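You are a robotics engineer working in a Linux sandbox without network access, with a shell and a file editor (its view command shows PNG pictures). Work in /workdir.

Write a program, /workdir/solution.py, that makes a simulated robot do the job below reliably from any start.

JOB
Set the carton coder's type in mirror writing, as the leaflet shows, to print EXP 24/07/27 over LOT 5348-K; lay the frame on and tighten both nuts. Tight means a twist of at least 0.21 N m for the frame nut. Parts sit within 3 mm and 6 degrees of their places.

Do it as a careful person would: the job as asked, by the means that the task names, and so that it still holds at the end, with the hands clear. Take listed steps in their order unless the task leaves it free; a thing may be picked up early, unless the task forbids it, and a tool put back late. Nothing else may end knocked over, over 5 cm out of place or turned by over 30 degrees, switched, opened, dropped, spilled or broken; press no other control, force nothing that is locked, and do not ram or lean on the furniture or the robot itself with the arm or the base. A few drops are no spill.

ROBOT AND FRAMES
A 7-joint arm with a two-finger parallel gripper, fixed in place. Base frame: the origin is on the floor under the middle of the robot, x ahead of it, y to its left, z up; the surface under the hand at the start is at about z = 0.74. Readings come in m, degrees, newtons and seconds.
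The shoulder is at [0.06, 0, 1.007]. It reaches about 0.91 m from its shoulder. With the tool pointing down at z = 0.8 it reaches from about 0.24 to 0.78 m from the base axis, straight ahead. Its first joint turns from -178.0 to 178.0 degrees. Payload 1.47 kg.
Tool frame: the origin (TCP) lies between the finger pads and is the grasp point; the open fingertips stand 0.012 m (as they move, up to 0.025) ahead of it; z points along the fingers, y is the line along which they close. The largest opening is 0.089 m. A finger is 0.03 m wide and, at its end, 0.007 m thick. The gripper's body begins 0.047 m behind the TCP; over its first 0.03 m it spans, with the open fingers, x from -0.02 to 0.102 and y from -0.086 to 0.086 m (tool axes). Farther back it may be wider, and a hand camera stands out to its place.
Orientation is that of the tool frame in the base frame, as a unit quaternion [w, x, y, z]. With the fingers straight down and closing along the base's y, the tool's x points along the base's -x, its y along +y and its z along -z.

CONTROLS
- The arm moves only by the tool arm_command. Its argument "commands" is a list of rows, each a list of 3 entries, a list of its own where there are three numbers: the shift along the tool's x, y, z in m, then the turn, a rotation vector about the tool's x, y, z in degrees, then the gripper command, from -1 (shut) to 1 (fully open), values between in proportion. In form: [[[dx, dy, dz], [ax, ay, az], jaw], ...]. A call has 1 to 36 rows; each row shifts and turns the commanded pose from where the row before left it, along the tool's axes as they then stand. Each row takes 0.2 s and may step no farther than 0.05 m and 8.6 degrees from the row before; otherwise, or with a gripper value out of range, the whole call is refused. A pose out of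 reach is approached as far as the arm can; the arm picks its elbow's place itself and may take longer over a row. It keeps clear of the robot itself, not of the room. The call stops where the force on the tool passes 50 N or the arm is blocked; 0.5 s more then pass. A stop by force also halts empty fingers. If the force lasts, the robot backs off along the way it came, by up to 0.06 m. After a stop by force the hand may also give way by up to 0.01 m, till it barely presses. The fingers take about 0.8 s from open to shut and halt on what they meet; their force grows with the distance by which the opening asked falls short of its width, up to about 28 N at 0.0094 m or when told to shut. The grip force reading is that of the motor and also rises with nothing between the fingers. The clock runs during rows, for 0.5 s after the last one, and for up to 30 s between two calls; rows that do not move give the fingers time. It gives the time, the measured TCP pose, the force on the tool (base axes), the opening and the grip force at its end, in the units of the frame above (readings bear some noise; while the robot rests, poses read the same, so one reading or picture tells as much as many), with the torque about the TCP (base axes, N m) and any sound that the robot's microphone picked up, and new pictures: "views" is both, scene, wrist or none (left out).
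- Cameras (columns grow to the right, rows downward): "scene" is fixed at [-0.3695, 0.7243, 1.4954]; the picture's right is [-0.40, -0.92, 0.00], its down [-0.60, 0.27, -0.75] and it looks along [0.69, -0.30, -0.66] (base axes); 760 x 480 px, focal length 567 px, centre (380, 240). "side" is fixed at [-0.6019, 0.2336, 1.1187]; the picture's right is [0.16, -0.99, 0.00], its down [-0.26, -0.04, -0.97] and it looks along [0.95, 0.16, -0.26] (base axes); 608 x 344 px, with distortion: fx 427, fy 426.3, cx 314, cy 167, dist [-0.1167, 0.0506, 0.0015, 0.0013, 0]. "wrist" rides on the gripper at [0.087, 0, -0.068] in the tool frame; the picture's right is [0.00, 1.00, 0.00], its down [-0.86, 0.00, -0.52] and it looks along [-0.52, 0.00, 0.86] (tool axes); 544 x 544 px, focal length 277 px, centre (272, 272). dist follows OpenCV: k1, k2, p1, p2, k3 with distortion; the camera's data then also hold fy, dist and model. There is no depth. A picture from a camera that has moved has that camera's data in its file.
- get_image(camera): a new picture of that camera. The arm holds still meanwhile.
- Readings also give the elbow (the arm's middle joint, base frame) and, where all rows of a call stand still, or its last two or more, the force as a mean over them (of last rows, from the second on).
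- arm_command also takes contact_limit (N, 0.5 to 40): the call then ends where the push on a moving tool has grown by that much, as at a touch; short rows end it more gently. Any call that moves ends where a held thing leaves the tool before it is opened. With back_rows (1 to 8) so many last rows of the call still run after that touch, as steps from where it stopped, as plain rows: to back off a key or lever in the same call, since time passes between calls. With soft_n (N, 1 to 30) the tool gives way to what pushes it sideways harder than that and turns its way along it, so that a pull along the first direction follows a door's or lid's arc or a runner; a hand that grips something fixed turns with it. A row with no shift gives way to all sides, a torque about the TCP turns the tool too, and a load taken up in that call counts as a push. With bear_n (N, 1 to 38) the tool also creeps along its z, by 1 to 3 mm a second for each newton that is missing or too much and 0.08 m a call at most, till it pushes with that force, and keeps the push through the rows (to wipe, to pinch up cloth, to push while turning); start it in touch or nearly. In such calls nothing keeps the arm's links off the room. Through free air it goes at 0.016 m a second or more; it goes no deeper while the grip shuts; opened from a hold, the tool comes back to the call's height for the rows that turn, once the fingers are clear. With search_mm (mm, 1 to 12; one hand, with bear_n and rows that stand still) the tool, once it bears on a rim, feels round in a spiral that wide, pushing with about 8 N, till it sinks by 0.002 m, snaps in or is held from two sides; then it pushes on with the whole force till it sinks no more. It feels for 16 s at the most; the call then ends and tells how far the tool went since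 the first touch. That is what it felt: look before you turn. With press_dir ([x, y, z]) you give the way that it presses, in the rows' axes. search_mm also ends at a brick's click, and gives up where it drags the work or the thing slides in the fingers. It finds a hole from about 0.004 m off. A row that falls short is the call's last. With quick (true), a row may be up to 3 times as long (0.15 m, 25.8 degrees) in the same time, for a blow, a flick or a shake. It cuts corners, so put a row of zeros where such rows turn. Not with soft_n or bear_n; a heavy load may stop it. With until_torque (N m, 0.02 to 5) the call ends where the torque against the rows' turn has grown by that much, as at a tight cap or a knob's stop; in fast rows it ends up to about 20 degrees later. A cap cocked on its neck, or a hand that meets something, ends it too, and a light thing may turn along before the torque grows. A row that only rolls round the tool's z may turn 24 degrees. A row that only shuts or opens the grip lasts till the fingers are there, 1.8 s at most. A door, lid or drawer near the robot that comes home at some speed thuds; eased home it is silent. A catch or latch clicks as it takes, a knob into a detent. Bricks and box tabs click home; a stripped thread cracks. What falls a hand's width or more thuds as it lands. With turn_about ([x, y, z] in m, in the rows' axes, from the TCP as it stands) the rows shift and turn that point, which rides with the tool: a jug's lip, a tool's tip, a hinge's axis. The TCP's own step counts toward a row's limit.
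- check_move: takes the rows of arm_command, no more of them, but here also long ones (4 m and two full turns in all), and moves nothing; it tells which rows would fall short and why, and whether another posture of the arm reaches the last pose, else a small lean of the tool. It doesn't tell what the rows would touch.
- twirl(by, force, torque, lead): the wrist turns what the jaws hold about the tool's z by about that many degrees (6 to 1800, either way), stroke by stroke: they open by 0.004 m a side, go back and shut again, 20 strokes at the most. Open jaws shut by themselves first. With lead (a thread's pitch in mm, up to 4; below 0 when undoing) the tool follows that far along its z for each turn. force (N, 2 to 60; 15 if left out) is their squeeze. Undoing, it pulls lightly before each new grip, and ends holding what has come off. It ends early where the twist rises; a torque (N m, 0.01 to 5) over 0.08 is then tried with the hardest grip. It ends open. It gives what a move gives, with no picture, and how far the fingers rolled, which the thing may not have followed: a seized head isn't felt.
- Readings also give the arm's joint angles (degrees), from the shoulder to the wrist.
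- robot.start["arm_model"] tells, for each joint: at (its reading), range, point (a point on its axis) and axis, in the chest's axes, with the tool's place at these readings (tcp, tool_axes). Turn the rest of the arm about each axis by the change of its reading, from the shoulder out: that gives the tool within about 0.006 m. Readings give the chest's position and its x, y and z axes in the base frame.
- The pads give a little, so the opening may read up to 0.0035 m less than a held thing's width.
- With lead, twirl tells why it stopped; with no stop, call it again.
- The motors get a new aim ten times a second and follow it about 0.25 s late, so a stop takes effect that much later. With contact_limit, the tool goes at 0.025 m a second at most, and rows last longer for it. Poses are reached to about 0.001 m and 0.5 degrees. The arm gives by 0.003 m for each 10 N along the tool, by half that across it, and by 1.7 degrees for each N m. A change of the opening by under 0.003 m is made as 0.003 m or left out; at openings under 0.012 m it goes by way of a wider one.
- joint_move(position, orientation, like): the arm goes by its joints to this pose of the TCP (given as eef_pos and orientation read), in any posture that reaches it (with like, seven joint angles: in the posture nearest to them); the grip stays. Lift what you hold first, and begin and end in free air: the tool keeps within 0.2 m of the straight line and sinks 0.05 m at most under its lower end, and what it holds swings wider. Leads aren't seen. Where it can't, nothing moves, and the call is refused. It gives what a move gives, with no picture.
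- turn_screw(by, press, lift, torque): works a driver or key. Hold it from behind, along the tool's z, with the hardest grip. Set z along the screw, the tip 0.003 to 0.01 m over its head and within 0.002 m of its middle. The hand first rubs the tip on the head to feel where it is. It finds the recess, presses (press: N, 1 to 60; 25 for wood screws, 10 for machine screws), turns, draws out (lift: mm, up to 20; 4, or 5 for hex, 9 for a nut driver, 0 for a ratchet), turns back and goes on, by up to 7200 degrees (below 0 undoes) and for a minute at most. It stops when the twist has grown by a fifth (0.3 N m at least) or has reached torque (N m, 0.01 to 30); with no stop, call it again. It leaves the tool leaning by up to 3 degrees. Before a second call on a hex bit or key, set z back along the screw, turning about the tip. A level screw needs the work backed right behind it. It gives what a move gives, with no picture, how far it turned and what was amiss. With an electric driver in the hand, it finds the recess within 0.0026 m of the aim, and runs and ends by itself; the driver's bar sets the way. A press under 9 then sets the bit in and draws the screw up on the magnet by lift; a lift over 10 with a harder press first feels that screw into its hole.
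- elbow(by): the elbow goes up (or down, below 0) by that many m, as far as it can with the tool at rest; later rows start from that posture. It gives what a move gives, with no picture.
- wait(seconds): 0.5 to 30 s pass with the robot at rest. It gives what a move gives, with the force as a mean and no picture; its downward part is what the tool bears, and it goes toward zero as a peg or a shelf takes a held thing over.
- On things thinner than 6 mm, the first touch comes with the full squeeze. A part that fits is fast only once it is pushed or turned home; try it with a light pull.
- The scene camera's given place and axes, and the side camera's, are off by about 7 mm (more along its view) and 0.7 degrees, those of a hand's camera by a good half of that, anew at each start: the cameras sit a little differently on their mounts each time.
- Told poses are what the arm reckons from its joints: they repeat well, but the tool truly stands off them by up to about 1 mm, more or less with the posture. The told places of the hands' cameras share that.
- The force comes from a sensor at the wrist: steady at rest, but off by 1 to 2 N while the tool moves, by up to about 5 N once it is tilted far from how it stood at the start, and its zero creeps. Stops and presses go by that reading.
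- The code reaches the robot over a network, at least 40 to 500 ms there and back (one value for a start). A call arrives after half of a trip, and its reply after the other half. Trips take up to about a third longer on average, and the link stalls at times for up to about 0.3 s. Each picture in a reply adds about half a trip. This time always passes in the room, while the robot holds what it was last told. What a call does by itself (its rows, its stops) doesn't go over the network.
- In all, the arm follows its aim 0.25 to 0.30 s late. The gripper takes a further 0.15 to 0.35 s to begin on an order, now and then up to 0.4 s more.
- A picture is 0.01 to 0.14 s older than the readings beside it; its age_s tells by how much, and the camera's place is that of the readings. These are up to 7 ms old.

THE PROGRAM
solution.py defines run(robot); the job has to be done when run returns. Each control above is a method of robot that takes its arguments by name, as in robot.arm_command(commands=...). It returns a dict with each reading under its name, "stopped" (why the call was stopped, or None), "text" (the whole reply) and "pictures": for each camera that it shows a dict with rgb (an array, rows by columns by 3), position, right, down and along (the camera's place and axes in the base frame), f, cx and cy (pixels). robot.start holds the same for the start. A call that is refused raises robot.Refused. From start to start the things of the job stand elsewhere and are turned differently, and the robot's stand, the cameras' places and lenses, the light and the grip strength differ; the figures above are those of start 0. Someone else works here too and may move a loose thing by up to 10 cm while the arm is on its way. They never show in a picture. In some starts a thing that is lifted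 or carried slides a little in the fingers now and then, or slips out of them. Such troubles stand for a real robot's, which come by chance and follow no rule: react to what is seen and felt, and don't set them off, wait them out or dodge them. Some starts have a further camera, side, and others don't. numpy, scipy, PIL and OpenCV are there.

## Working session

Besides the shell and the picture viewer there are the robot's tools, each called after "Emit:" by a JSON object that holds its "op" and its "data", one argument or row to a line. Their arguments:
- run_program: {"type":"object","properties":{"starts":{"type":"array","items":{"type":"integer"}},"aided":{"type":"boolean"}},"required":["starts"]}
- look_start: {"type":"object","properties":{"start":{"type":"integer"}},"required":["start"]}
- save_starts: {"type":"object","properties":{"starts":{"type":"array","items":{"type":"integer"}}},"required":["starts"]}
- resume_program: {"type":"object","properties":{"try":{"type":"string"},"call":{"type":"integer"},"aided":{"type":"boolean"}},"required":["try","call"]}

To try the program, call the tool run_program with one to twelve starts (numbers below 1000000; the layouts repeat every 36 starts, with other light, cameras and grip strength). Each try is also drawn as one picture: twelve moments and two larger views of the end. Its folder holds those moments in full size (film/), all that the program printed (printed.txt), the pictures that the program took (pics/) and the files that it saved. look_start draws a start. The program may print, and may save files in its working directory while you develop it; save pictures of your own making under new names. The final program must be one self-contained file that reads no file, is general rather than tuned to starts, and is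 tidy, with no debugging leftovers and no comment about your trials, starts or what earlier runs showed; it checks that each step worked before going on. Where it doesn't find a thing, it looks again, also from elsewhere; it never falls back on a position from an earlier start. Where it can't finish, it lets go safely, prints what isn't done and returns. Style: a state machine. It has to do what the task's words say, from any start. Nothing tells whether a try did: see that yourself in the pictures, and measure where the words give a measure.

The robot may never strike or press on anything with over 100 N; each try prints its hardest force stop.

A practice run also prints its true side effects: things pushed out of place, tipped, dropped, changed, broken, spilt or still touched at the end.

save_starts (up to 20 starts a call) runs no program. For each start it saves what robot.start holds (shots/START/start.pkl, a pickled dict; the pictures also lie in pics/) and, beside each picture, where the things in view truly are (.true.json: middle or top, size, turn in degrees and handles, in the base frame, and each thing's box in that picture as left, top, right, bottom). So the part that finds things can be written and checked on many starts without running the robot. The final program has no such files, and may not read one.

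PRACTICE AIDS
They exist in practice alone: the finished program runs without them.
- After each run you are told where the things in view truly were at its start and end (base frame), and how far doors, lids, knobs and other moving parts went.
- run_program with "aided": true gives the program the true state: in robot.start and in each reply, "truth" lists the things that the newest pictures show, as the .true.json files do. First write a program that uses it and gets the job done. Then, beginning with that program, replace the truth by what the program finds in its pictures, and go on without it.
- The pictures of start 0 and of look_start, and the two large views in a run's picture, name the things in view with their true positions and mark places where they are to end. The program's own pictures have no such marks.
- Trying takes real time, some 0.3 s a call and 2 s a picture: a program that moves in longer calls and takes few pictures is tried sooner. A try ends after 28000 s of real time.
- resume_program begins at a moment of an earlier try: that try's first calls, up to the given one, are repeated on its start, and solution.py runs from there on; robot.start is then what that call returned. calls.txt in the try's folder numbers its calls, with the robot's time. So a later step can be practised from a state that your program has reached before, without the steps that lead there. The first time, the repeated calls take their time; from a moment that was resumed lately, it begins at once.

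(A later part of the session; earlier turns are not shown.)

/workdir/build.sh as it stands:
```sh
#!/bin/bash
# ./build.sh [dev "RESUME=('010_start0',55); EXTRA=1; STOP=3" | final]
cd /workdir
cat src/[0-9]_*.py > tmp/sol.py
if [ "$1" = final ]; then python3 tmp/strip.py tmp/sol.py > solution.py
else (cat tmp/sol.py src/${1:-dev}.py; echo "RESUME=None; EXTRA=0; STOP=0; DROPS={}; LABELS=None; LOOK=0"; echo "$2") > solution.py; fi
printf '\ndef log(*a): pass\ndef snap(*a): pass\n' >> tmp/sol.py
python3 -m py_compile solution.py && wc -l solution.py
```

```bash
cd /workdir && cat src/7_bench.py
```

```text
# --------------------------------------------------------------------------------------------
# What is known of the bench, and how to take hold of a part

def part_boxes(label):
    """Boxes that enclose a part, in its own frame."""
    if label == "nut":
        long, short = 0.92 * NUT_RADIUS, 0.55 * NUT_RADIUS
        return [((-x, -y, -NUT_HEIGHT), (x, y, 0.0)) for x, y in ((long, short), (short, long))]
    if label == "frame":
        return [((-HOLDER_HALF[0], -HOLDER_HALF[1], -FRAME_THICKNESS), (*HOLDER_HALF, 0.0)),
                ((-HANDLE_HALF[0], -HANDLE_HALF[1], 0.0), (*HANDLE_HALF, HANDLE_HEIGHT))]
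    if label == "holder":
        return [((-0.162, -0.060, -HOLDER_HEIGHT), (0.162, 0.060, 0.0))] + [
            ((x - 0.003, -0.003, 0.0), (x + 0.003, 0.003, STUD_HEIGHT)) for x in (-STUD_X, STUD_X)]
    return block_boxes(block_width(label))


def part_height(label):
    return -np.min(part_boxes(label), axis=(0, 1))[2]


@cache
def part_points(label):
    """Points that fill a part, some 4 mm apart."""
    return np.vstack([np.stack(np.meshgrid(*(np.linspace(a, b, int(np.ceil((b - a) / 0.004)) + 1)
                                             for a, b in zip(low, high))), axis=-1).reshape(-1, 3)
                      for low, high in part_boxes(label)])


def misfit(part, pose):
    """How far a part is from a pose, where it is farthest."""
    points = part_points(part.label)
    return np.linalg.norm(apply(part.pose, points) - apply(pose, points), axis=1).max()


def hand_boxes(opening):
    """Boxes round the fingertips, their links and the hand's body; the room between the fingers is inside."""
    half, tip = opening / 2, tip_reach(opening)
    return (((-0.015, -half - 0.009, tip - 0.022), (0.015, half + 0.009, tip)),
            ((-0.017, -half - 0.018, tip - 0.045), (0.017, half + 0.018, tip - 0.022)),
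            ((-0.022, -half - 0.034, -0.05), (0.022, half + 0.034, tip - 0.045)),
            ((-0.03, -0.086, -0.15), (0.11, 0.086, -0.047)))


def clearance(tool, opening, points):
    """How far the open hand keeps from the points; below zero, the more of them it would meet."""
    local = apply(inverse(tool), points)
    gaps = np.min([np.linalg.norm(np.maximum(np.maximum(low - local, local - high), 0.0), axis=1)
                   for low, high in hand_boxes(opening)], axis=0)
    return gaps.min(initial=1.0) - 1e-4 * (gaps == 0).sum()


@dataclass
class Grip:
    hold: np.ndarray            # the tool's pose in the part's frame
    opening: float              # on the way in
    width: float                # of the part between the fingers
    direct: bool                # whether the part can go to its seat in this grip
    firmness: float = 1.0       # 1 where the pads cover enough of the part
    place: np.ndarray = None    # where to put the part first, if it can't go to its seat


def keeps_off(grip, pose, floor):
    """Whether, with the part at this pose, the fingers stay over the floor and the rest of the hand over the bench."""
    tool = pose @ grip.hold
    if -tool[2, 2] < np.cos(np.radians(MOST_LEAN)):
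        return False
    shut, opened, body = (apply(tool, box_corners(*box))[:, 2].min() for box in (
        hand_boxes(grip.width)[0], hand_boxes(grip.opening)[0], hand_boxes(grip.opening)[-1]))
    return min(shut, opened) > floor + 0.0008 and body > BENCH_Z + 0.006


def rooms(grips, pose, floor, obstacles):
    """Yields each of the grips that the arm can take on a part at this pose, with the room that the hand then has."""
    for grip in grips:
        tool = pose @ grip.hold
        if keeps_off(grip, pose, floor) and within_reach(tool) and within_reach(shifted(tool, UP * HOVER)):
            yield grip, clearance(tool, grip.opening, obstacles)


def allows(grips, pose, floor, obstacles, least=ENOUGH_ROOM):
    return any(room > least for _, room in rooms(grips, pose, floor, obstacles))


def grip_at(tip, heading, lean, opening, width, direct):
    """The grip that has the middle of the fingertips at a point of the part."""
    axes = tool_axes(heading, lean)
    return Grip(pose_of(np.asarray(tip) - tip_reach(width) * axes[:, 2], axes), opening, width, direct)


@cache
def block_grips(width):
    """Plumb grips that leave room for the neighbour on the right come first."""
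    offset = -0.006 if width == NARROW else 0.0
    grips = [grip_at((offset, 0.0, -depth), heading, 0.0, opening, BLOCK_DEPTH, True)
             for heading in (180.0, 0.0) for depth, opening in ((0.0168, 0.038), (0.011, 0.030))]
    for lean in (0.0, 12.0, -12.0, 24.0, -24.0, 34.0, -34.0, 44.0):
        slope = np.sin(np.radians(lean))
        for depth, room in ((0.0168, 0.018), (0.011, 0.011)):
            for heading in (90.0, -90.0, 180.0, 0.0):
                across = BLOCK_DEPTH if heading % 180 == 0 else width
                tip = 0.01 * slope * direction(heading) - UP * min(depth, 0.0225 - FINGER_HALF_WIDTH * abs(slope))
                grips.append(grip_at(tip, heading, lean, across + room, across, False))
    return grips


def nut_grips(bearing):
    grips = []
    for lean, depth in ((0.0, 0.013), (0.0, 0.008), (12.0, 0.013), (-12.0, 0.013), (24.0, 0.013),
                        (-24.0, 0.013), (34.0, 0.013)):
        slope = np.sin(np.radians(lean))
        for heading in bearing + np.array(sorted(range(-140, 141, 20), key=abs)):
            tip = 0.014 * slope * direction(heading) - UP * (depth - FINGER_HALF_WIDTH * abs(slope))
            grips.append(grip_at(tip, heading, lean, 0.042, 2 * NUT_RADIUS, lean == 0.0))
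    return grips


def frame_grips():
    """The handle is taken by its ends, where the fingers fit between the two rows of type."""
    grips = []
    for lean in (0.0, 10.0, 20.0, 28.0):
        slope = np.sin(np.radians(lean))
        tip = (0.0, 0.012 * slope, 0.002 + FINGER_HALF_WIDTH * slope)
        grips.append(grip_at(tip, 90.0, lean, 0.086, 2 * HANDLE_HALF[0], True))
    return grips


def upright_grips(part):
    if part.label == "nut":
        return nut_grips(azimuth(part.pose[:3, 3]) - yaw_of(part.pose))
    return frame_grips() if part.label == "frame" else block_grips(block_width(part.label))


def pinches(label):
    """The pairs of faces to take a part by: their middle's pose with y across them, their distance, their half size."""
    if label == "nut":
        return [(level_pose(0, 0, -HEAD_HEIGHT / 2, yaw), 2 * NUT_RADIUS, (0.0, HEAD_HEIGHT / 2))
                for yaw in range(0, 180, 30)]
    half, body = block_width(label) / 2, BLOCK_HEIGHT - FOOT_HEIGHT
    return [(level_pose(0, 0, -BLOCK_HEIGHT / 2, 90), 2 * half, (BLOCK_DEPTH / 2, BLOCK_HEIGHT / 2)),
            (pose_of(-UP * body / 2), BLOCK_DEPTH, (half, body / 2)),
            (pose_of(-UP * (body + FOOT_HEIGHT / 2)), FOOT_DEPTH, (half, FOOT_HEIGHT / 2)),
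            (pose_of(-UP * BLOCK_HEIGHT / 2, turn((90, 0, 0))), BLOCK_HEIGHT, (half, BLOCK_DEPTH / 2))]


def under_pad(points, margin):
    """For points in a frame at the middle of the fingertips, whether the fingers lie beside them."""
    return (abs(points[..., 0]) < FINGER_HALF_WIDTH + margin) & (points[..., 2] < margin)


@cache
def turning_grips(label):
    """Grips from all round a block or nut."""
    grips = []
    tips = np.array([(x, 0.0, z) for x in (0, 0.005, -0.005, 0.01, -0.01, 0.014, -0.014)
                     for z in (0.012, 0.008, 0.004, 0.001, -0.002, -0.005)])
    for (middle, width, half), heading, lean in product(pinches(label), (0, 180), np.arange(0.0, 360.0, 7.5)):
        hand = middle @ pose_of(axes=tool_axes(heading, lean))
        face = apply(inverse(hand) @ middle, grid(half, 0.001).reshape(-1, 3)[:, (0, 2, 1)])
        points = apply(inverse(hand), part_points(label))
        jutting = points[abs(points[:, 1]) > width / 2 + 0.002]
        firmness = under_pad(face - tips[:, None], -0.0015).sum(axis=1) / min(0.8 * len(face), 260)
        fit = (firmness > 0.4) & ~under_pad(jutting - tips[:, None], 0.002).any(axis=1)
        grips += [Grip(hand @ pose_of(tip - UP * tip_reach(width)), width + 0.011, width, False, min(share, 1.0))
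                  for tip, share in zip(tips[fit], firmness[fit])]
    return grips


def standing_poses(label, grip):
    """A part stood upright, then tilted about the fingers' line by no more than it would drop back from."""
    hinge = grip.hold[:3, 1]
    half = COLLAR_RADIUS if label == "nut" else block_width(label) / 2 if abs(hinge[1]) > 0.7 else FOOT_DEPTH / 2
    limit = np.degrees(np.arctan2(half, part_height(label) * (0.6 if label == "nut" else 0.5))) - 13
    tilts = [angle * hinge for angle in (0, 6, -6, 12, -12, 18, -18, 25, -25) if abs(angle) < limit]
    return [resting(label, tilt, -UP * part_height(label)) for tilt in tilts
            if -(turn(tilt) @ grip.hold[:3, 2])[2] > np.cos(np.radians(MOST_LEAN))]


@cache
def lying_poses(label):
    """Pairs of poses: one to let go of a part in, and the one on its side that it then drops into."""
    flank = 90 + np.degrees(np.arctan2((FOOT_DEPTH - BLOCK_DEPTH) / 2, BLOCK_HEIGHT - FOOT_HEIGHT))
    tilts = [90 * direction(yaw) for yaw in range(0, 360, 30)] if label == "nut" else \
        [angle * direction(yaw) for angle, yaw in ((90, 90), (90, 270), (flank, 0), (flank, 180))]
    return [(shifted(resting(label, tilt * share, middle_of(label)), UP * drop), resting(label, tilt, middle_of(label)))
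            for drop in (0.0, 0.005) for share in (1.0, 0.88, 1.12) for tilt in tilts]


@cache
def righting_grips(label):
    """The grips in which a part can be stood up on the holder."""
    top = pose_of(UP * (BENCH_Z + HOLDER_HEIGHT))
    return [grip for grip in turning_grips(label)
            if any(keeps_off(grip, top @ pose, top[2, 3]) for pose in standing_poses(label, grip))]


def is_gone(picture, part):
    """Whether a good view of a part's place shows something else there."""
    if part.label == "frame" or picture.favours(part.pose) < 0.25:
        return False
    points = apply(part.pose, part_points(part.label))
    looks = 1 - picture.mask(green) if part.label == "nut" else picture.mask(cream)
    return picture.shows(points).all() and picture.sample(looks, picture.project(points)[None]).mean() < 0.3


class Bench:
    """The holder, the loose parts where they were last seen, and where the bench is bare."""

    def __init__(self, holder):
        self.holder = holder
        self.loose = []
        self.fitted = []
        self.cells = apply(holder, grid((0.66, 0.36), 0.003) - UP * HOLDER_HEIGHT)
        self.bare = np.zeros(self.cells.shape[:2], bool)

    @property
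    def deck(self):
        """The pose of the holder's top or, once it is on, of the frame's."""
        return next((part.pose for part in self.fitted if part.label == "frame"), self.holder)

    def floor(self, picture, point):
        """The height of what a part at this point stands on."""
        for plate in [self.deck] + [part.pose for part in self.loose if part.label == "frame"]:
            if (abs(apply(inverse(plate), point)[:2]) < HOLDER_HALF).all():
                return plate[2, 3]
        foot = along_ray(picture.camera[:3, 3], point, BENCH_Z + 0.015) * (1.0, 1.0, 0.0) + UP * BENCH_Z
        ring = picture.project(Edges.circle(foot, 0.024).points)[None]
        in_tray = picture.sample(picture.mask(green), ring).mean() < 0.25 \
            and np.percentile(picture.sample(picture.bright, ring), 25) < 0.7
        return BENCH_Z + TRAY_FLOOR * in_tray

    def note(self, picture, but=None):
        """Takes in all that a picture shows, but for parts with this label."""
        self.bare |= picture.sample(picture.mask(green) * picture.clear, picture.project(self.cells)) > 0.9
        self.loose = [part for part in self.loose if not is_gone(picture, part)]
        seen = find_blocks(picture, self.floor, yaw_of(self.holder)) + find_nuts(picture, self.floor)
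        if self.deck is self.holder:
            seen.append(find_frame(picture, yaw_of(self.holder)))
        for part in filter(None, seen):
            if part.label == but or any(apart(part.pose, other.pose) < 0.014 and other.label != "frame"
                                        for other in self.fitted):
                continue
            same = [other for other in self.loose if (other.label == "frame") == (part.label == "frame")
                    and (part.label == "frame" or apart(part.pose, other.pose) < 0.014)]
            if all(part.trust > other.trust or apart(part.pose, other.pose) > 0.014 for other in same):
                self.loose = [other for other in self.loose if other not in same] + [part]

    def unknown_in(self, picture, but=None):
        """The picture with the known blocks and nuts left out."""
        return picture.without([apply(part.pose, solid + 0.0012 * np.sign(solid - solid.mean(axis=0)))
                                for part in self.fitted + self.loose if part.label != "frame" and part is not but
                                for solid in part_solids(part.label)])

    def suspects(self, picture, label):
        """The points where a picture may show such a part fallen, the likeliest first."""
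        if label == "frame":
            pose, score = spot_frame(picture, BENCH_Z + 0.03, yaw_of(self.holder))
            return [pose[:3, 3]] if score > 0.3 else []
        return spot_fallen(self.unknown_in(picture), label, self.floor)[:3]

    def holder_edges(self, pose, picture, held=None):
        """The holder's edges that neither the set blocks nor a block in hand cover."""
        edges, eye = holder_edges(pose, picture), picture.camera[:3, 3]
        change = pose @ inverse(self.holder)
        covered = np.zeros(len(edges.points), bool)
        for part in self.fitted + ([held] if held else []):
            to_part = inverse(part.pose if part is held else change @ part.pose)
            grown = np.add(part_boxes(part.label), np.array([[-0.002], [0.002]]))
            covered |= hidden(apply(to_part @ pose, edges.points), apply(to_part, eye), grown)
        return edges.select(~covered)

    def move_holder(self, holder):
        change = holder @ inverse(self.holder)
        for part in self.fitted:
            part.pose = change @ part.pose
        self.holder = holder

    def obstacles(self, part, around):
        """Points of all but this part that stands near a pose."""
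        things = [Part("holder", self.holder, 1.0)] + self.fitted + [p for p in self.loose if p is not part]
        clutter, boxes = self.cells[~self.bare] + UP * 0.010, part_boxes(part.label)
        own, margin = apply(inverse(part.pose), clutter), 0.009 if underside(part) < BENCH_Z + 0.002 else 0.05
        beyond = (own < np.min(boxes, axis=(0, 1)) - margin) | (own > np.max(boxes, axis=(0, 1)) + margin)
        points = np.vstack([apply(thing.pose, part_points(thing.label)) for thing in things] + [clutter[beyond.any(axis=1)]])
        return points[np.linalg.norm(points[:, :2] - around[:2, 3], axis=1) < 0.18]

    def spots(self):
        """Free places to put a part down on: the ends of the holder, and the most open places of the bench."""
        spots = [self.deck @ level_pose(x, y, 0.0) for y in (-0.033, 0.033) for x in (-0.119, 0.119)]
        room = cv2.distanceTransform(np.uint8(self.bare), cv2.DIST_L2, 5) * 0.003
        room[abs(np.linalg.norm(self.cells[..., :2] - SHOULDER[:2], axis=-1) - 0.46) > 0.16] = 0.0
        room[np.linalg.norm(self.cells - self.holder[:3, 3], axis=-1) > 0.45] = 0.0
        for _ in range(4):
            middle = self.cells[np.unravel_index(room.argmax(), room.shape)]
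            if room.max() > 0.035:
                spots.append(pose_of(middle))
            room[np.linalg.norm(self.cells - middle, axis=-1) < 0.06] = 0.0
        taken = np.vstack([apply(part.pose, part_points(part.label)) for part in self.loose] + [SHOULDER])
        return [spot for spot in spots if np.linalg.norm(taken - spot[:3, 3], axis=1).min() > 0.028]


class Planner:
    """Finds grips for a part, and places where it can be put down to be taken anew."""

    def __init__(self, bench, part):
        self.bench, self.part, self.label = bench, part, part.label

    @cached_property
    def spots(self):
        return [(spot, self.bench.obstacles(self.part, spot)) for spot in self.bench.spots()]

    def stays_in_front(self, tool):
        """Whether the wrist keeps away from the leaflets behind the frame and from a wall beside the bench."""
        tcp, wrist = apply(inverse(self.bench.holder) @ tool, (0 * UP, -HAND_LENGTH * UP))
        return wrist[1] < max(0.2, tcp[1] + 0.01) and abs(wrist[0]) < max(0.48, abs(tcp[0]) + 0.01)

    def grips(self):
        """Yields the grips that are worth trying, the best first; those that aren't direct come with a place."""
        part = self.part
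        grips = upright_grips(part) if part.upright or self.label == "frame" else turning_grips(self.label)
        options = [(grip, room) for grip, room in rooms(grips, part.pose, underside(part), self.bench.obstacles(part, part.pose))
                   if self.stays_in_front(part.pose @ grip.hold)]
        if not part.upright:
            options.sort(key=lambda option: (part.pose @ option[0].hold)[2, 2] - option[0].firmness)
        roomy = [grip for grip, room in options if room > ENOUGH_ROOM]
        tight = [grip for grip, room in sorted(options, key=lambda option: -option[1]) if room <= ENOUGH_ROOM]
        for grips, places in product((roomy, tight), (self.standing_places, self.lying_places)):
            yield from islice(self.with_places(grips, places), 12)

    @staticmethod
    def with_places(grips, places):
        """Yields the grips with places for them, one grip for each attitude of the hand."""
        used = set()
        for grip in grips:
            attitude = grip.hold[:3, :3].round(2).tobytes()
            if grip.direct:
                yield grip
            elif attitude not in used:
                for place in islice(places(grip), 2):
                    used.add(attitude)
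                    yield replace(grip, place=place)

    def turns(self, grip, pose, spot, obstacles, heading):
        """Yields the turns of a spot at which the hand can let go of the part there, in this pose.

        Those come first that have this heading of the pose pointing away from the robot.
        """
        letting_go = replace(grip, opening=grip.width + RELEASE_ROOM)
        if keeps_off(letting_go, spot @ pose, spot[2, 3]):
            for swing in (0, 30, -30, 60, -60, 90, -90, 135, -135):
                turned = level_pose(*spot[:3, 3], azimuth(spot[:3, 3]) - heading + swing)
                if self.stays_in_front(turned @ pose @ grip.hold) \
                        and allows([letting_go], turned @ pose, spot[2, 3], obstacles, 0.0015):
                    yield turned

    def standing_places(self, grip):
        """Yields poses to stand the part up in, such that a plumb hand can take it from there."""
        for pose, (spot, obstacles) in product(standing_poses(self.label, grip), self.spots):
            for turned in self.turns(grip, pose, spot, obstacles, split_axes(pose @ grip.hold)[0]):
                stood = Part(self.label, shifted(turned, UP * part_height(self.label)), 0.0)
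                if allows([other for other in upright_grips(stood) if other.direct], stood.pose, spot[2, 3], obstacles):
                    yield turned @ pose
                    break

    def lying_places(self, grip):
        """Yields poses to lay the part down in, such that another grip can stand it up."""
        spots = [(spot, obstacles) for spot, obstacles in self.spots if spot[2, 3] < BENCH_Z + 0.01]
        for (pose, lying), (spot, obstacles) in product(lying_poses(self.label), spots):
            foot = np.degrees(np.arctan2(-lying[1, 2], -lying[0, 2]))
            for turned in self.turns(grip, pose, spot, obstacles, foot):
                if allows(righting_grips(self.label), turned @ lying, spot[2, 3], obstacles):
                    yield turned @ pose
                    break
```

```bash
cd /workdir && cat src/8_job.py; cat tmp/strip.py
```

```text
# --------------------------------------------------------------------------------------------
# The job

# Places to look from, in the holder's frame; the first round covers the trays and the bench's front.
FIRST_ROUND = ((-0.24, -0.15), (-0.44, -0.10), (-0.42, 0.08), (-0.27, 0.06), (0.0, 0.12), (0.27, 0.06),
               (0.44, 0.05), (0.42, -0.12), (0.21, -0.15), (0.0, -0.14))
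STATIONS = tuple((x, y) for x in np.arange(-0.5, 0.51, 0.125) for y in (-0.16, -0.02, 0.12))
MOST_TRIES = 16


class GiveUp(Exception):
    """The job can't be finished."""


@dataclass
class Step:
    label: str
    seat: np.ndarray    # where the part is to end, in the holder's frame
    tries: int = 0
    misses: int = 0     # grips that came to nothing; the next try takes another


@dataclass(frozen=True)
class Entry:
    """How a part goes into its seat."""
    free: float         # the height at which it is still clear of everything
    push: float         # N
    home: float         # the height below which it is in


BLOCK_ENTRY = Entry(POCKET_DEPTH + 0.003, 10.0, 0.0017)
ENTRIES = {"frame": Entry(0.028, 5.0, 0.0025), "nut": Entry(0.015, 3.0, 0.008)}


def job_steps():
    blocks = [Step(label, pose_of((x, y, BLOCK_HEIGHT - POCKET_DEPTH))) for label, x, y in pockets()]
    nuts = [Step("nut", pose_of((x, 0.0, FRAME_THICKNESS + NUT_HEIGHT))) for x in (STUD_X, -STUD_X)]
    return blocks + [Step("frame", pose_of(UP * FRAME_THICKNESS))] + nuts


def viewpoint(point, height=0.25):
    """A pose of the tool that has the camera at this height over a point of the bench."""
    reach, heading = radius(point), azimuth(point)
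    axes = tool_axes(heading, np.interp(reach, (0.35, 0.6), (0.0, 28.0)))
    eye = SHOULDER + direction(heading) * np.clip(reach + np.interp(reach, (0.35, 0.6), (0.04, 0.0)), 0.36, 0.8)
    eye[2] = BENCH_Z + height
    return pose_of(eye - axes @ CAMERA_IN_TOOL, axes)


class Job:
    """The state machine: each state does its work and returns the next state."""

    def __init__(self, robot):
        self.robot = robot
        self.arm = Arm(robot)
        self.steps = job_steps()
        self.bench = None
        self.part = None        # the part in hand or about to be taken
        self.grip = None
        self.taken_from = None
        self.lost_at = None

    def run(self):
        state = self.find_holder
        try:
            while state:
                state = state()
        except (GiveUp, self.robot.Refused) as reason:
            self.give_up(reason)

    @property
    def step(self):
        return self.steps[0]

    # ---- getting to know the bench

    def find_holder(self):
        """Spots the holder in the first pictures, or else by looking round, and looks at it from above."""
        start, arm = self.robot.start, self.arm
        pictures = [WristPicture(start, arm.mount) if name == "wrist" else Picture(shot)
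                    for name, shot in start["pictures"].items()]
        hints = sorted((spot_holder(p, (0.2, 0.1), 0.9, 0.006) for p in pictures), key=lambda hint: -hint[1])
        places = [pose[:3, 3] for pose, score in hints if score > 0.3]
        places += [SHOULDER + 0.5 * direction(bearing) for bearing in (60, 25, -10, -45, -80, 95)]
        for place in places:
            if not arm.jump(viewpoint(place, 0.33)):
                arm.move(viewpoint(place, 0.33))
            overview = arm.look()
            pose, score = spot_holder(overview, place, 0.3, 0.003)
            if score > 0.3:
                self.bench = Bench(pose)
                if self.calibrate():
                    self.bench.note(overview, but="blank")
                    return self.survey
        raise GiveUp("the holder wasn't found")

    def calibrate(self):
        """Fits the holder's pose and the camera's mount to views from three sides. True if they fit."""
        arm, holder = self.arm, self.bench.holder
        if abs(wrap(yaw_of(holder) + 90 - azimuth(holder[:3, 3]))) > 90:
            holder = holder @ level_pose(0, 0, 0, 180)
        pictures = [arm.look(holder @ pose_of((x, y, z), tool_axes(heading))) for x, y, z, heading in (
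            (-0.05, 0.0, 0.12, 0.0), (0.0, -0.02, 0.13, 90.0), (-0.02, 0.0, 0.10, 180.0), (0.09, 0.0, 0.10, 180.0))]
        rough = fit_edges([p.painted(holder_blue) for p in pictures], holder_outline, holder,
                          (10, 10, 0, 0, 0, 3), (30.0, 16.0, 8.0, 4.0), arm.mount)
        fit = fit_edges(pictures, holder_edges, right_way_round(rough.pose, pictures),
                        (10, 10, 0, 0.2, 0.2, 3), (3.0, 2.0, 1.5), arm.mount)
        log("cal", fit.share, fit.count, fit.pose, inverse(arm.mount.told) @ arm.mount.pose)
        if fit.share < 0.75:
            arm.mount.pose = arm.mount.told.copy()
            return False
        self.bench = Bench(level_pose(*fit.pose[:3, 3], yaw_of(fit.pose)))
        for picture in pictures:
            self.bench.note(picture)
        return True

    def follow_holder(self):
        """Finds the holder anew when it isn't where it was."""
        arm, old = self.arm, self.bench.holder
        rough, _ = spot_holder(self.look_over(old[:3, 3], 0.33), old[:3, 3], 0.3, 0.003)
        rough = max((rough, rough @ level_pose(0, 0, 0, 180)), key=lambda pose: pose[:3, 0] @ old[:3, 0])
        pictures = [arm.look(rough @ pose_of((x, 0.0, 0.12), tool_axes(180.0))) for x in (-0.02, 0.09)]
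        rough = fit_edges([p.painted(holder_blue) for p in pictures], holder_outline, rough,
                          (10, 10, 0, 0, 0, 3), (16.0, 8.0, 4.0)).pose
        fit = fit_edges(pictures, self.bench.holder_edges, rough, (3, 3, 0, 0, 0, 1), (3.0, 2.0, 1.5))
        log("NOTE follow", fit.share, inverse(old) @ fit.pose)
        if fit.share < 0.5:
            raise GiveUp("the holder was lost from view")
        self.bench.move_holder(fit.pose)

    def can_visit(self, *tools):
        """Whether the arm gets to these poses; it first goes back to its upright posture where that helps."""
        arm, bearing = self.arm, azimuth(self.bench.holder[:3, 3])
        arm.unwind(bearing, 110.0)
        return arm.can_visit(*tools) or arm.unwind(bearing, 45.0) and arm.can_visit(*tools)

    def look_over(self, point, height=0.25):
        view = viewpoint(point, height)
        self.can_visit(view)
        return self.arm.look(*self.arm.route(view))

    def missing(self):
        """How many parts of each kind are still needed and haven't been found."""
        return Counter(step.label for step in self.steps) - Counter(part.label for part in self.bench.loose)

    def survey(self):
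        """Looks over the bench, and goes on from further places while a part is missing."""
        for count, (x, y) in enumerate(FIRST_ROUND + STATIONS):
            if count >= len(FIRST_ROUND) and not self.missing():
                break
            self.bench.note(self.look_over(apply(self.bench.holder, (x, y, 0.0))))
        return self.choose

    def candidates(self):
        return [part for part in self.bench.loose if part.label == self.step.label]

    def choose(self):
        """Picks the part for the next step: one that has fallen, or else the nearest."""
        if not self.steps:
            return self.inspect
        if not self.candidates():
            return self.search
        self.part = min(self.candidates(), key=lambda part: (part.upright, apart(part.pose, self.bench.holder)))
        return self.approach

    def lose(self, where=None):
        """Forgets the place of the present part, which has gone missing near a pose or has left the hand."""
        where = next(pose for pose in (where, self.arm.slipped_at, self.arm.pose) if pose is not None)
        log("LOST", where)
        self.bench.loose = [part for part in self.bench.loose if part is not self.part]
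        self.part, self.grip, self.lost_at = None, None, where[:3, 3]
        return self.search

    def search(self):
        """Looks for the missing parts of the present kind, standing or fallen, first around where one was lost."""
        bench, label = self.bench, self.step.label
        seat = bench.holder @ self.step.seat
        origin = bench.holder[:3, 3] if self.lost_at is None else self.lost_at
        stations = sorted((apply(bench.holder, (x, y, 0.0)) for x, y in STATIONS),
                          key=lambda point: np.linalg.norm(point - origin))
        examined = []
        for point in [origin] + stations:
            picture = self.look_over(point)
            snap(self, "search", picture)
            if label not in ENTRIES and picture.favours(seat) > 0.3 and sits_in(picture, label, seat):
                return self.finish_step(seat)
            bench.note(picture, but="blank")     # from afar, any wide block on its side looks blank
            for spot in bench.suspects(picture, label) if label in self.missing() else ():
                before = sum(np.linalg.norm(spot - other) < 0.015 for other in examined)
                examined.append(spot)
                if before < 3 and self.examine(spot, before):
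                    break
            if label not in self.missing():
                break
        if not self.candidates():
            raise GiveUp(f"the part '{label}' wasn't found")
        if label == "frame" and misfit(self.candidates()[0], seat) < 0.003:
            bench.loose.remove(self.candidates()[0])
            return self.finish_step(seat)
        return self.choose

    def examine(self, point, before):
        """Looks from three sides at what may be the missing part, closer for each look before. True if it is."""
        label = self.step.label
        above = viewpoint(point, (0.25 if label == "frame" else 0.2) - 0.015 * before)
        aside = 0.08 * direction(azimuth(point) + 90)
        pictures = []
        for shift in (0 * aside, aside, -aside):
            pictures.append(self.arm.look(*self.arm.route(shifted(above, shift))))
            snap(self, "examine", pictures[-1])
        if label == "frame":
            part = find_fallen_frame(pictures, self.bench.holder @ self.step.seat)
        else:
            pictures = [self.bench.unknown_in(picture) for picture in pictures]
            part = find_fallen(pictures, label, point, 0.62 - 0.06 * before)
        if part is None:
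            return False
        if label != "frame" and part.pose[2, 2] > np.cos(np.radians(3.0)):
            level = replace(part, pose=level_pose(*part.pose[:3, 3], yaw_of(part.pose)))
            part = next(filter(None, (self.refit(picture, level) for picture in pictures)), part)
        self.bench.loose.append(part)
        return part.label == label

    # ---- taking a part

    def refit(self, picture, part):
        """The part as this close picture shows it, or None."""
        if part.label == "frame":
            return fit_frame(picture, part.pose)
        if not part.upright:
            fit = fit_fallen([self.bench.unknown_in(picture, but=part)], part.label, part.pose, (0.5, 0.5, 0.5, 1, 1, 1))
            log("refit", fit.share, fit.count)
            return replace(part, pose=fit.pose) if fit.share > 0.5 else part
        if part.label == "nut":
            nuts = find_nuts(picture, lambda *_: part.pose[2, 3] - NUT_HEIGHT, part.pose[:3, 3])
            nuts = [replace(nut, pose=pose_of(nut.pose[:3, 3], part.pose[:3, :3])) for nut in nuts]
            return min(nuts, key=lambda nut: apart(nut.pose, part.pose), default=None)
        return fit_block(picture, part.pose, block_width(part.label), yaw_of(part.pose))

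    def choose_grip(self):
        """The best grip that the arm has the reach for; after a miss, the next best."""
        def in_reach(grip):
            place = self.seat_for(grip, self.bench.holder) if grip.direct else grip.place
            return self.can_visit(self.part.pose @ grip.hold, place @ grip.hold)

        planner = Planner(self.bench, self.part)
        grips = list(islice(filter(in_reach, planner.grips()), self.step.misses + 1)) or list(islice(planner.grips(), 1))
        if not grips:
            raise GiveUp(f"there is no way to take hold of the part '{self.part.label}'")
        return grips[self.step.misses % len(grips)]

    def approach(self):
        """Goes over the part and makes sure of its place and its kind."""
        arm, part, step = self.arm, self.part, self.step
        step.tries += 1
        if step.tries > MOST_TRIES:
            raise GiveUp(f"the part '{step.label}' couldn't be put in place")
        self.grip = self.choose_grip()
        picture = arm.look(*arm.route(shifted(part.pose @ self.grip.hold, UP * HOVER)), opening=self.grip.opening)
        seen = self.refit(picture, part)
        log("approach", part, seen, self.grip, self.grip.place, arm.reading["joint angles"])
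        if seen is None or seen.label != part.label:
            snap(self, "missed", picture)
            step.misses += step.tries > 2
            return self.lose(part.pose)
        change = inverse(part.pose) @ seen.pose
        part.pose, part.trust = seen.pose, seen.trust
        if np.linalg.norm(change[:3, 3]) > 0.005 or abs(yaw_of(change)) > 6:
            return self.approach
        return self.take

    def take(self):
        """Lowers the open hand round the part, shuts it and lifts."""
        arm, part, grip = self.arm, self.part, self.grip
        tool = part.pose @ grip.hold
        back = UP - tool[2, 1] * tool[:3, 1]
        if arm.move(shifted(tool, 0.035 * back / back[2])):
            arm.move(tool, pace=0.005, touch=6.0, rest=1)
        if np.linalg.norm(arm.pose[:3, 3] - tool[:3, 3]) < 0.003:
            arm.set_opening(0.0)
        log("shut", arm.opening, grip.width, inverse(tool) @ arm.pose)
        if not arm.holding or abs(arm.opening - grip.width) > 0.0035:
            log("NOTE miss", arm.reading["stopped"], arm.opening)
            arm.set_opening(grip.opening)
            arm.raise_by(HOVER)
            self.step.misses += 1
            return self.lose(part.pose)
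        held = inverse(arm.pose) @ part.pose
        held[1, 3] = 0.0
        self.grip = replace(grip, hold=inverse(held), width=arm.opening)
        self.bench.loose.remove(part)
        self.taken_from = part.pose
        if arm.raise_by(0.02, pace=0.01):
            arm.raise_by(TRAVEL_Z - arm.aim[2, 3])
        if not arm.holding:
            return self.lose()
        return self.deliver if grip.direct else self.stand_aside

    def carry(self, place):
        """Brings the part in hand over a place, and takes a picture."""
        tool = place @ self.grip.hold
        return self.arm.look(*self.arm.route(shifted(tool, UP * (TRAVEL_Z - tool[2, 3]))))

    def is_over(self, place):
        return self.arm.holding and apart(self.arm.pose, place @ self.grip.hold) < 0.008

    def sits_in_hand(self, picture):
        """Measures how the part has slid in the fingers. False if it can't be made out."""
        expected = picture.tool @ inverse(self.grip.hold)
        fit = fit_held(picture, self.part.label, expected)
        log("held", fit.share, inverse(expected) @ fit.pose)
        snap(self, "hover", picture)
        self.part.pose = expected
        if fit.share < (0.65 if self.part.label == "frame" else 0.45):
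            return False
        if self.part.label == "frame" or expected[2, 3] - fit.pose[2, 3] > 0.0012:
            self.part.pose = fit.pose
            self.grip.hold = inverse(fit.pose) @ picture.tool
        return True

    def height_over(self, place):
        return (self.arm.pose @ inverse(self.grip.hold))[2, 3] - place[2, 3]

    def lower(self, place, free, touch):
        """Lowers the part in hand towards a place until it touches; it is lined up at the height 'free' above."""
        arm, tool = self.arm, place @ self.grip.hold
        foot = apply(inverse(self.grip.hold), -UP * part_height(self.part.label))
        if arm.move(shifted(tool, UP * free), pace=0.005, touch=6.0, rest=1):
            arm.settle(shifted(tool, UP * free), foot)
            arm.raise_by(tool[2, 3] - arm.pose[2, 3] - touch * 0.0003 - 0.002, pace=0.002, touch=touch)
        log("lowered", self.height_over(place), bool(arm.reading["stopped"]), (apply(inverse(place) @ arm.pose, foot) * 1e3).round(1))

    def release(self):
        """Opens the hand, rises and takes a picture."""
        self.arm.set_opening(min(self.grip.width + RELEASE_ROOM, FULL_OPENING))
        return self.arm.look(shifted(self.arm.aim, UP * HOVER))

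    def put_down(self):
        """Puts the part in hand on the first free place that it gets down to, and gives that place."""
        arm = self.arm
        others = () if self.part.label == "frame" else Planner(self.bench, self.part).standing_places(self.grip)
        for place in chain([] if self.grip.direct else [self.grip.place], islice(others, 2), [self.taken_from]):
            self.carry(place)
            if self.is_over(place):
                self.lower(place, 0.008, 4.0)
            if not arm.holding:
                return None
            if self.is_over(place) and self.height_over(place) < 0.006:
                self.release()
                snap(self, "down", 1)
                return place
        arm.raise_by(BENCH_Z - arm.aim[2, 3], pace=0.005, touch=4.0)
        self.release()
        return None

    def stand_aside(self):
        """Puts the part in hand down where a better grip can take it."""
        place = self.put_down()
        log("place", place, self.grip, self.arm.reading["joint angles"])
        if place is None:
            return self.lose()
        self.part.pose = place
        self.step.misses = self.step.misses + 1 if place is self.taken_from else 0
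        if not self.part.upright:
            return self.lose(place)
        self.bench.loose.append(self.part)
        return self.approach

    # ---- putting parts in their places

    def holder_in(self, picture):
        """The holder's pose as a close picture with a block in hand shows it, or None."""
        model = partial(self.bench.holder_edges, held=self.part)
        fit = fit_edges([picture], model, self.bench.holder, (1, 1, 0.5, 0.05, 0.05, 0.2), (3.0, 2.0, 1.5))
        log("holder", fit.share, fit.count, inverse(self.bench.holder) @ fit.pose)
        if fit.share < 0.45:
            return None
        return fit.pose if fit.count > 60 else self.bench.holder

    def seat_for(self, grip, holder):
        """The present step's seat; a part that is alike in several ways is turned to suit the hand."""
        seat = holder @ self.step.seat
        heading = split_axes(grip.hold)[0]
        if self.step.label == "nut":
            return seat @ level_pose(0, 0, 0, azimuth(seat[:3, 3]) - yaw_of(seat) - heading)
        return seat @ level_pose(0, 0, 0, 180 if self.step.label in SYMMETRIC and abs(heading) < 90 else 0)

    def deliver(self):
        """Carries the part to its seat and lowers it in, feeling for the way where it catches."""
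        arm, label = self.arm, self.step.label
        entry = ENTRIES.get(label, BLOCK_ENTRY)
        for _ in range(2):
            seat = self.seat_for(self.grip, self.bench.holder)
            picture = self.carry(seat)
            if not arm.holding:
                return self.lose()
            if not self.is_over(seat) or not self.sits_in_hand(picture):
                break
            holder = self.bench.holder if label in ENTRIES else self.holder_in(picture)
            if holder is None:
                self.follow_holder()
                continue
            seat = self.seat_for(self.grip, holder)
            self.lower(seat, entry.free, entry.push)
            if arm.holding and self.height_over(seat) > entry.home:
                arm.feel_in(max(entry.push, 8.0))
                log("felt", self.height_over(seat), inverse(seat @ self.grip.hold) @ arm.pose)
            if not arm.holding:
                return self.lose()
            if self.height_over(seat) < entry.home + 0.0015:
                self.part.pose = seat
                return self.tighten if label == "nut" else self.let_go
        return self.stand_aside

    def let_go(self):
        """Lets go of a block or of the frame, and checks that it sits in its seat."""
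        picture = self.release()
        snap(self, "after", picture)
        if not sits_in(picture, self.step.label, self.part.pose):
            return self.lose(self.part.pose)
        return self.finish_step(self.part.pose)

    def tighten(self):
        """Runs the nut down its stud until, with a fresh grip, it stands fast against the full twist."""
        turns, stops = 0.0, 0
        for _ in range(10):
            rolled, resisted = self.arm.screw()
            turns, stops = turns + rolled / 360, stops + resisted
            if self.arm.opening < 1.5 * NUT_RADIUS:
                self.release()
                return self.lose(self.part.pose)
            if resisted and (abs(rolled) < 8 or stops > 3):     # the fingers may slip on a tight nut
                log("tight", turns, self.height_over(self.part.pose), self.arm.opening)
                self.release()
                snap(self, "after", 1)
                if turns < NUT_TURNS - 1:
                    raise GiveUp("a nut binds before it is down")
                return self.finish_step(self.part.pose)
        raise GiveUp("a nut doesn't come tight")

    def finish_step(self, seat):
        self.bench.fitted.append(Part(self.steps.pop(0).label, seat, 1.0))
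        self.part = self.grip = self.lost_at = None
        return self.choose

    # ---- ending

    def inspect(self):
        """Reads the finished work from above, and leaves the hand high over it."""
        doubts = self.bench.fitted
        for x in (0.0, 0.07, -0.07):
            picture = self.look_over(apply(self.bench.holder, (x, 0.0, 0.0)))
            snap(self, "inspect", picture)
            doubts = [part for part in doubts if not sits_in(picture, part.label, part.pose)]
            if not doubts:
                print("Done: the type is set, the frame is on and both nuts are tight.")
                return
        print("All steps were made, but these parts weren't seen in place:", ", ".join(p.label for p in doubts))

    def give_up(self, reason):
        """Puts down what the hand holds, lifts it clear and tells what isn't done."""
        arm = self.arm
        if arm.holding:
            self.put_down()
        arm.raise_by(max(TRAVEL_Z - arm.aim[2, 3], 0.0) + HOVER)
        print(f"Not finished: {reason}. Not in place:", ", ".join(step.label for step in self.steps))


def run(robot):
    Job(robot).run()
import sys,re
for l in open(sys.argv[1]):
    if not re.match(r'\s*(log|snap)\(',l): sys.stdout.write(l)
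```

```bash
cd /workdir && cat src/dev.py && ./build.sh dev "RESUME=('029_start69',261); DROPS={'frame':[(0.07,-0.01),(0.003,0.002),(0.0,0.0)]}; STOP=2"
```

```text
# ---- development only
import pickle, time, os, traceback, copy as _copy
T0 = time.time()
SNAPS = []
CALLS = [0]
def _fmt(x):
    if isinstance(x, np.ndarray) and x.shape == (4, 4):
        return "<%s|%s>" % (" ".join("%.1f" % v for v in x[:3, 3] * 1e3), " ".join("%.2f" % v for v in turn_vector(x)))
    if isinstance(x, Part):
        return "%s%s t%.2f" % (x.label, _fmt(x.pose), x.trust)
    if isinstance(x, Grip):
        h, t = split_axes(x.hold)
        return "grip(h%.0f l%.0f z%.0f o%.0f %s)" % (h, np.linalg.norm(t), x.hold[2, 3] * 1e3, x.opening * 1e3, "D" if x.direct else "relay w%.0f f%.2f" % (x.width * 1e3, x.firmness))
    if isinstance(x, float):
        return "%.4f" % x
    return str(x)
LOG = []
def log(*a):
    LOG.append("[%d] " % CALLS[0] + " ".join(_fmt(x) for x in a))
def snap(job, tag, picture=None):
    if picture is None:
        if not EXTRA: return
        job.arm.look()
    r = {k: v for k, v in job.arm.reading.items()}
    SNAPS.append(dict(tag=tag, call=CALLS[0], reading=r, label=job.step.label if job.steps else None, seat=job.step.seat if job.steps else None, hold=job.grip.hold.copy() if job.grip else None,
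                      mount=(job.arm.mount.told, job.arm.mount.pose.copy()), holder=job.bench.holder, fitted=[(p.label, p.pose) for p in job.bench.fitted], loose=[(p.label, p.pose) for p in job.bench.loose], bare=np.packbits(job.bench.bare), tint=job.arm.tint))
class Proxy:
    def __init__(self, robot): self.r = robot
    def __getattr__(self, n):
        v = getattr(self.r, n)
        if n in ("start", "Refused"): return v
        def f(*a, **k):
            CALLS[0] += 1
            o = v(*a, **k)
            if n != "check_move":
                extra = [l for l in o["text"].split("\n") if l.split(":")[0] not in ("clock", "eef_pos", "orientation", "force", "mean force", "wrist_torque", "width", "grip_force", "joint angles", "elbow", "joints allow a turn about the tool's z of", "chest position", "chest axes") and "changed by as much as was asked" not in l and l.strip()]
                if extra: log("  +", n, " / ".join(extra)[:400])
            elif "every row is in reach" not in o["text"]:
                log("  ? check", o["text"].replace("\n", " / ")[:200])
            return o
        return f
def _state(job):
    P = lambda l: [(p.label, p.pose, p.trust) for p in l]
    return dict(call=CALLS[0], left=len(job.steps), mount=(job.arm.mount.told, job.arm.mount.pose), aim=job.arm.aim, jaw=job.arm.jaw, holder=job.bench.holder,
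                loose=P(job.bench.loose), fitted=P(job.bench.fitted), bare=job.bench.bare, tint=job.arm.tint, start={k: job.arm.start[k] for k in ("arm_model", "chest position", "eef_pos", "orientation")})
def run(robot):
    states = []
    if RESUME:
        st = [s for s in pickle.load(open("/workdir/runs/%s/states.pkl" % RESUME[0], "rb")) if s["call"] == RESUME[1]][0]
        if "wrist" not in robot.start["pictures"]:
            robot.start = robot.arm_command(commands=[[[0, 0, 0], [0, 0, 0], st["jaw"]]], views="wrist"); CALLS[0] += 1
    job = Job(Proxy(robot))
    state = job.find_holder
    if RESUME:
        CALLS[0] += st["call"]
        job.arm.mount.told, job.arm.mount.pose = st["mount"]; job.arm.aim = st["aim"]; job.arm.jaw = st["jaw"]; job.arm.tint = st["tint"]; job.arm.start = st.get("start")
        job.bench = Bench(st["holder"]); job.bench.bare = st["bare"]
        job.bench.loose = [Part(*p) for p in st["loose"]]; job.bench.fitted = [Part(*p) for p in st["fitted"]]
        job.steps = job.steps[len(job.steps) - st["left"]:]
        state = job.choose
    if LABELS:
        job.steps = [Step(l, [s for s in job_steps() if s.label == l][0].seat) for l in LABELS]
    drops = dict(DROPS); rng = np.random.default_rng(int(robot.start["pictures"]["wrist"]["rgb"].sum()) % 100000)
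    if DROPS:
        global MOST_TRIES, STATIONS
        MOST_TRIES = 8 if "frame" not in DROPS else 16; STATIONS = STATIONS[10:17:3]
    try:
        while state:
            try:
                if state.__name__ == "deliver" and job.step.label == "frame" and drops.get("frame"):
                    f, dx = drops["frame"].pop(0); arm = job.arm; goal = job.seat_for(job.grip, job.bench.holder) @ job.grip.hold; goal[2, 3] = TRAVEL_Z
                    goal = shifted(goal, job.bench.holder[:3, 1] * f + job.bench.holder[:3, 0] * dx)
                    arm.move(goal); arm.set_opening(FULL_OPENING); log("NOTE drop frame", f, dx)
                    state = job.lose(goal)
                    if LOOK:
                        for a in (0, 1, -1): snap(job, "frame", arm.look(*arm.route(shifted(viewpoint(goal[:3, 3], 0.25), a * 0.08 * job.bench.holder[:3, 0]))))
                        break
                elif state.__name__ == "deliver" and drops.get(job.step.label, 0):
                    drops[job.step.label] -= 1
                    arm = job.arm; goal = job.seat_for(job.grip, job.bench.holder) @ job.grip.hold; goal[2, 3] = TRAVEL_Z
                    poses, _ = arm.way(arm.aim, goal, arm.reading["joint angles"][6], 0.036, 7.0)
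                    k = max(len(poses) - int(rng.integers(3, 7)), 0); poses = [arm.aim] + poses
                    rows = [[t[:3, 3].tolist(), turn_vector(t).tolist(), -1.0 if i < k else 0.0] for i, t in enumerate(inverse(a) @ b for a, b in zip(poses, poses[1:]))]
                    arm.jaw = 0.0; arm.note(job.robot.arm_command(commands=rows[-36:]), resting=True); arm.set_opening(0.045)
                    log("NOTE drop", job.step.label, poses[min(k + 2, len(poses) - 1)])
                    state = job.lose(poses[min(k + 2, len(poses) - 1)])
                elif state.__name__ == "deliver" and LABELS and job.step.label == "nut":
                    at = job.put_down(); log("NOTE nut ok"); job.steps.pop(0); job.bench.loose.append(Part("nut", at, .5)); state = job.choose
                if state.__name__ == "inspect" and LABELS: break
                if state.__name__ == "choose":
                    states.append(_state(job))
                    if STOP and len(job.steps) <= STOP: break
                log("==", state.__name__, job.step.label if job.steps else "", "clock %.0f real %.0f" % (job.arm.reading["clock"], time.time() - T0))
                state = state()
            except GiveUp as reason:
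                log("GIVEUP", reason)
                job.give_up(reason); state = None
    except Exception:
        log(traceback.format_exc()); print(traceback.format_exc()[-600:])
    finally:
        open("log.txt", "w").write("\n".join(LOG) + "\n")
        pickle.dump(SNAPS, open("snaps.pkl", "wb")); pickle.dump(states, open("states.pkl", "wb"))
        print("left", len(job.steps), "real %.0f" % (time.time() - T0))
2246 solution.py
```

Emit:
{"op": "resume_program", "data": {
  "try": "029_start69",
  "call": 261
}}

```text
start 69: the program ran to its end; ended at 575 s after 42 calls; force stops 0; side effects: none; picture: runs/032_start69/film.png
truly, at the start (base frame, m): expiry word type block middle [0.384, 0.187, 0.757], turned -18.0 degrees; figure two type block middle [0.581, 0.196, 0.761], turned -44.0 degrees; figure four type block middle [0.591, 0.279, 0.761], turned -44.0 degrees; slash type block middle [0.128, 0.544, 0.761], turned -46.0 degrees; figure nought type block middle [0.489, 0.101, 0.761], turned -44.0 degrees; figure seven type block middle [0.189, 0.671, 0.761], turned -46.0 degrees; slash type block middle [0.08, 0.498, 0.761], turned -46.0 degrees; figure two type block middle [0.176, 0.589, 0.761], turned -46.0 degrees; figure seven type block middle [0.627, 0.244, 0.761], turned -44.0 degrees; lot word type block middle [0.23, 0.38, 0.757], turned -103.0 degrees; figure five type block middle [0.453, 0.136, 0.761], turned -44.0 degrees; figure three type block middle [0.499, 0.183, 0.761], turned -44.0 degrees; figure four type block middle [0.223, 0.635, 0.761], turned -46.0 degrees; figure eight type block middle [0.141, 0.626, 0.761], turned -46.0 degrees; dash type block middle [0.046, 0.535, 0.761], turned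 -46.0 degrees; letter k type block middle [0.545, 0.231, 0.761], turned -44.0 degrees
truly, at the end (base frame, m): expiry word type block middle [0.451, 0.365, 0.769], turned -46.0 degrees; figure two type block middle [0.35, 0.465, 0.769], turned -45.0 degrees; figure four type block middle [0.417, 0.399, 0.769], turned -45.0 degrees; slash type block middle [0.404, 0.411, 0.769], turned -45.0 degrees; figure nought type block middle [0.39, 0.425, 0.769], turned -45.0 degrees; figure seven type block middle [0.336, 0.478, 0.769], turned -44.0 degrees; slash type block middle [0.363, 0.451, 0.769], turned -45.0 degrees; figure two type block middle [0.431, 0.385, 0.769], turned -45.0 degrees; figure seven type block middle [0.377, 0.438, 0.769], turned -45.0 degrees; lot word type block middle [0.408, 0.322, 0.769], turned -45.0 degrees; figure five type block middle [0.388, 0.343, 0.769], turned -45.0 degrees; figure three type block middle [0.375, 0.356, 0.769], turned -45.0 degrees; figure four type block middle [0.361, 0.369, 0.769], turned -45.0 degrees; figure eight type block middle [0.348, 0.383, 0.769], turned -45.0 degrees; dash type block middle [0.334, 0.396, 0.769], turned -45.0 degrees; letter k type block middle [0.321, 0.409, 0.769], turned -44.0 degrees
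left 2 real 73
```

```bash
cd /workdir && cut -c1-220 runs/032_start69/log.txt | head -80
```

```text
[261] == choose frame clock 498 real 1
[261] == approach frame clock 498 real 1
[263] approach frame<481.5 533.4 746.1|0.00 0.00 -45.11> t0.45 frame<481.8 533.0 746.2|0.00 0.00 -45.13> t0.57 grip(h90 l0 z20 o86 D) None [48.4, 51.9, 5.6, 64.7, -4.8, 63.5, 9.0]
[263] == take frame clock 502 real 4
[266] shut 0.0700 0.0700 <0.8 -1.0 -0.3|-0.04 0.11 -0.05>
[270] NOTE drop frame 0.0700 -0.0100
[270] LOST <418.7 453.8 850.0|-166.29 -68.90 -0.18>
[270] == search frame clock 514 real 14
[275] fallenframe <424.3 454.2 770.1|-27.12 11.21 -43.08> 0.8708 991
[275] == choose frame clock 523 real 24
[275] == approach frame clock 523 real 24
[277] approach frame<424.3 454.2 770.1|-27.12 11.21 -43.08> t0.00 frame<424.6 454.1 770.6|-27.13 11.19 -43.16> t0.51 grip(h90 l28 z25 o86 D) None [47.8, 31.0, 4.0, 95.3, -2.3, 54.3, 6.8]
[277] == take frame clock 528 real 26
[280] shut 0.0700 0.0700 <-0.1 0.0 -0.4|0.05 0.11 -0.04>
[284] NOTE drop frame 0.0030 0.0020
[284] LOST <377.0 395.1 850.0|-152.40 -63.14 -38.14>
[284] == search frame clock 542 real 43
[286] collar 0.8778 0.5250
[289] fallenframe <377.2 395.5 784.1|-0.12 0.11 -44.69> 0.8899 994
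[289] == choose frame clock 551 real 52
[289] == approach frame clock 551 real 52
[291] approach frame<377.2 395.5 784.1|-0.12 0.11 -44.69> t0.00 frame<377.5 395.2 784.2|-0.12 0.11 -44.70> t0.55 grip(h90 l0 z20 o86 D) None [57.8, 15.0, -6.7, 117.9, 2.1, 47.2, 4.6]
[291] == take frame clock 555 real 55
[294] shut 0.0700 0.0700 <-0.4 -0.3 -0.4|-0.20 0.21 0.12>
[298] NOTE drop frame 0.0000 0.0000
[298] LOST <375.4 396.5 850.0|166.30 68.60 0.43>
[298] == search frame clock 566 real 65
[300] collar 0.8556 0.3000
[303] fallenframe <376.5 396.6 765.9|0.13 0.03 -44.73> 0.7700 884
```

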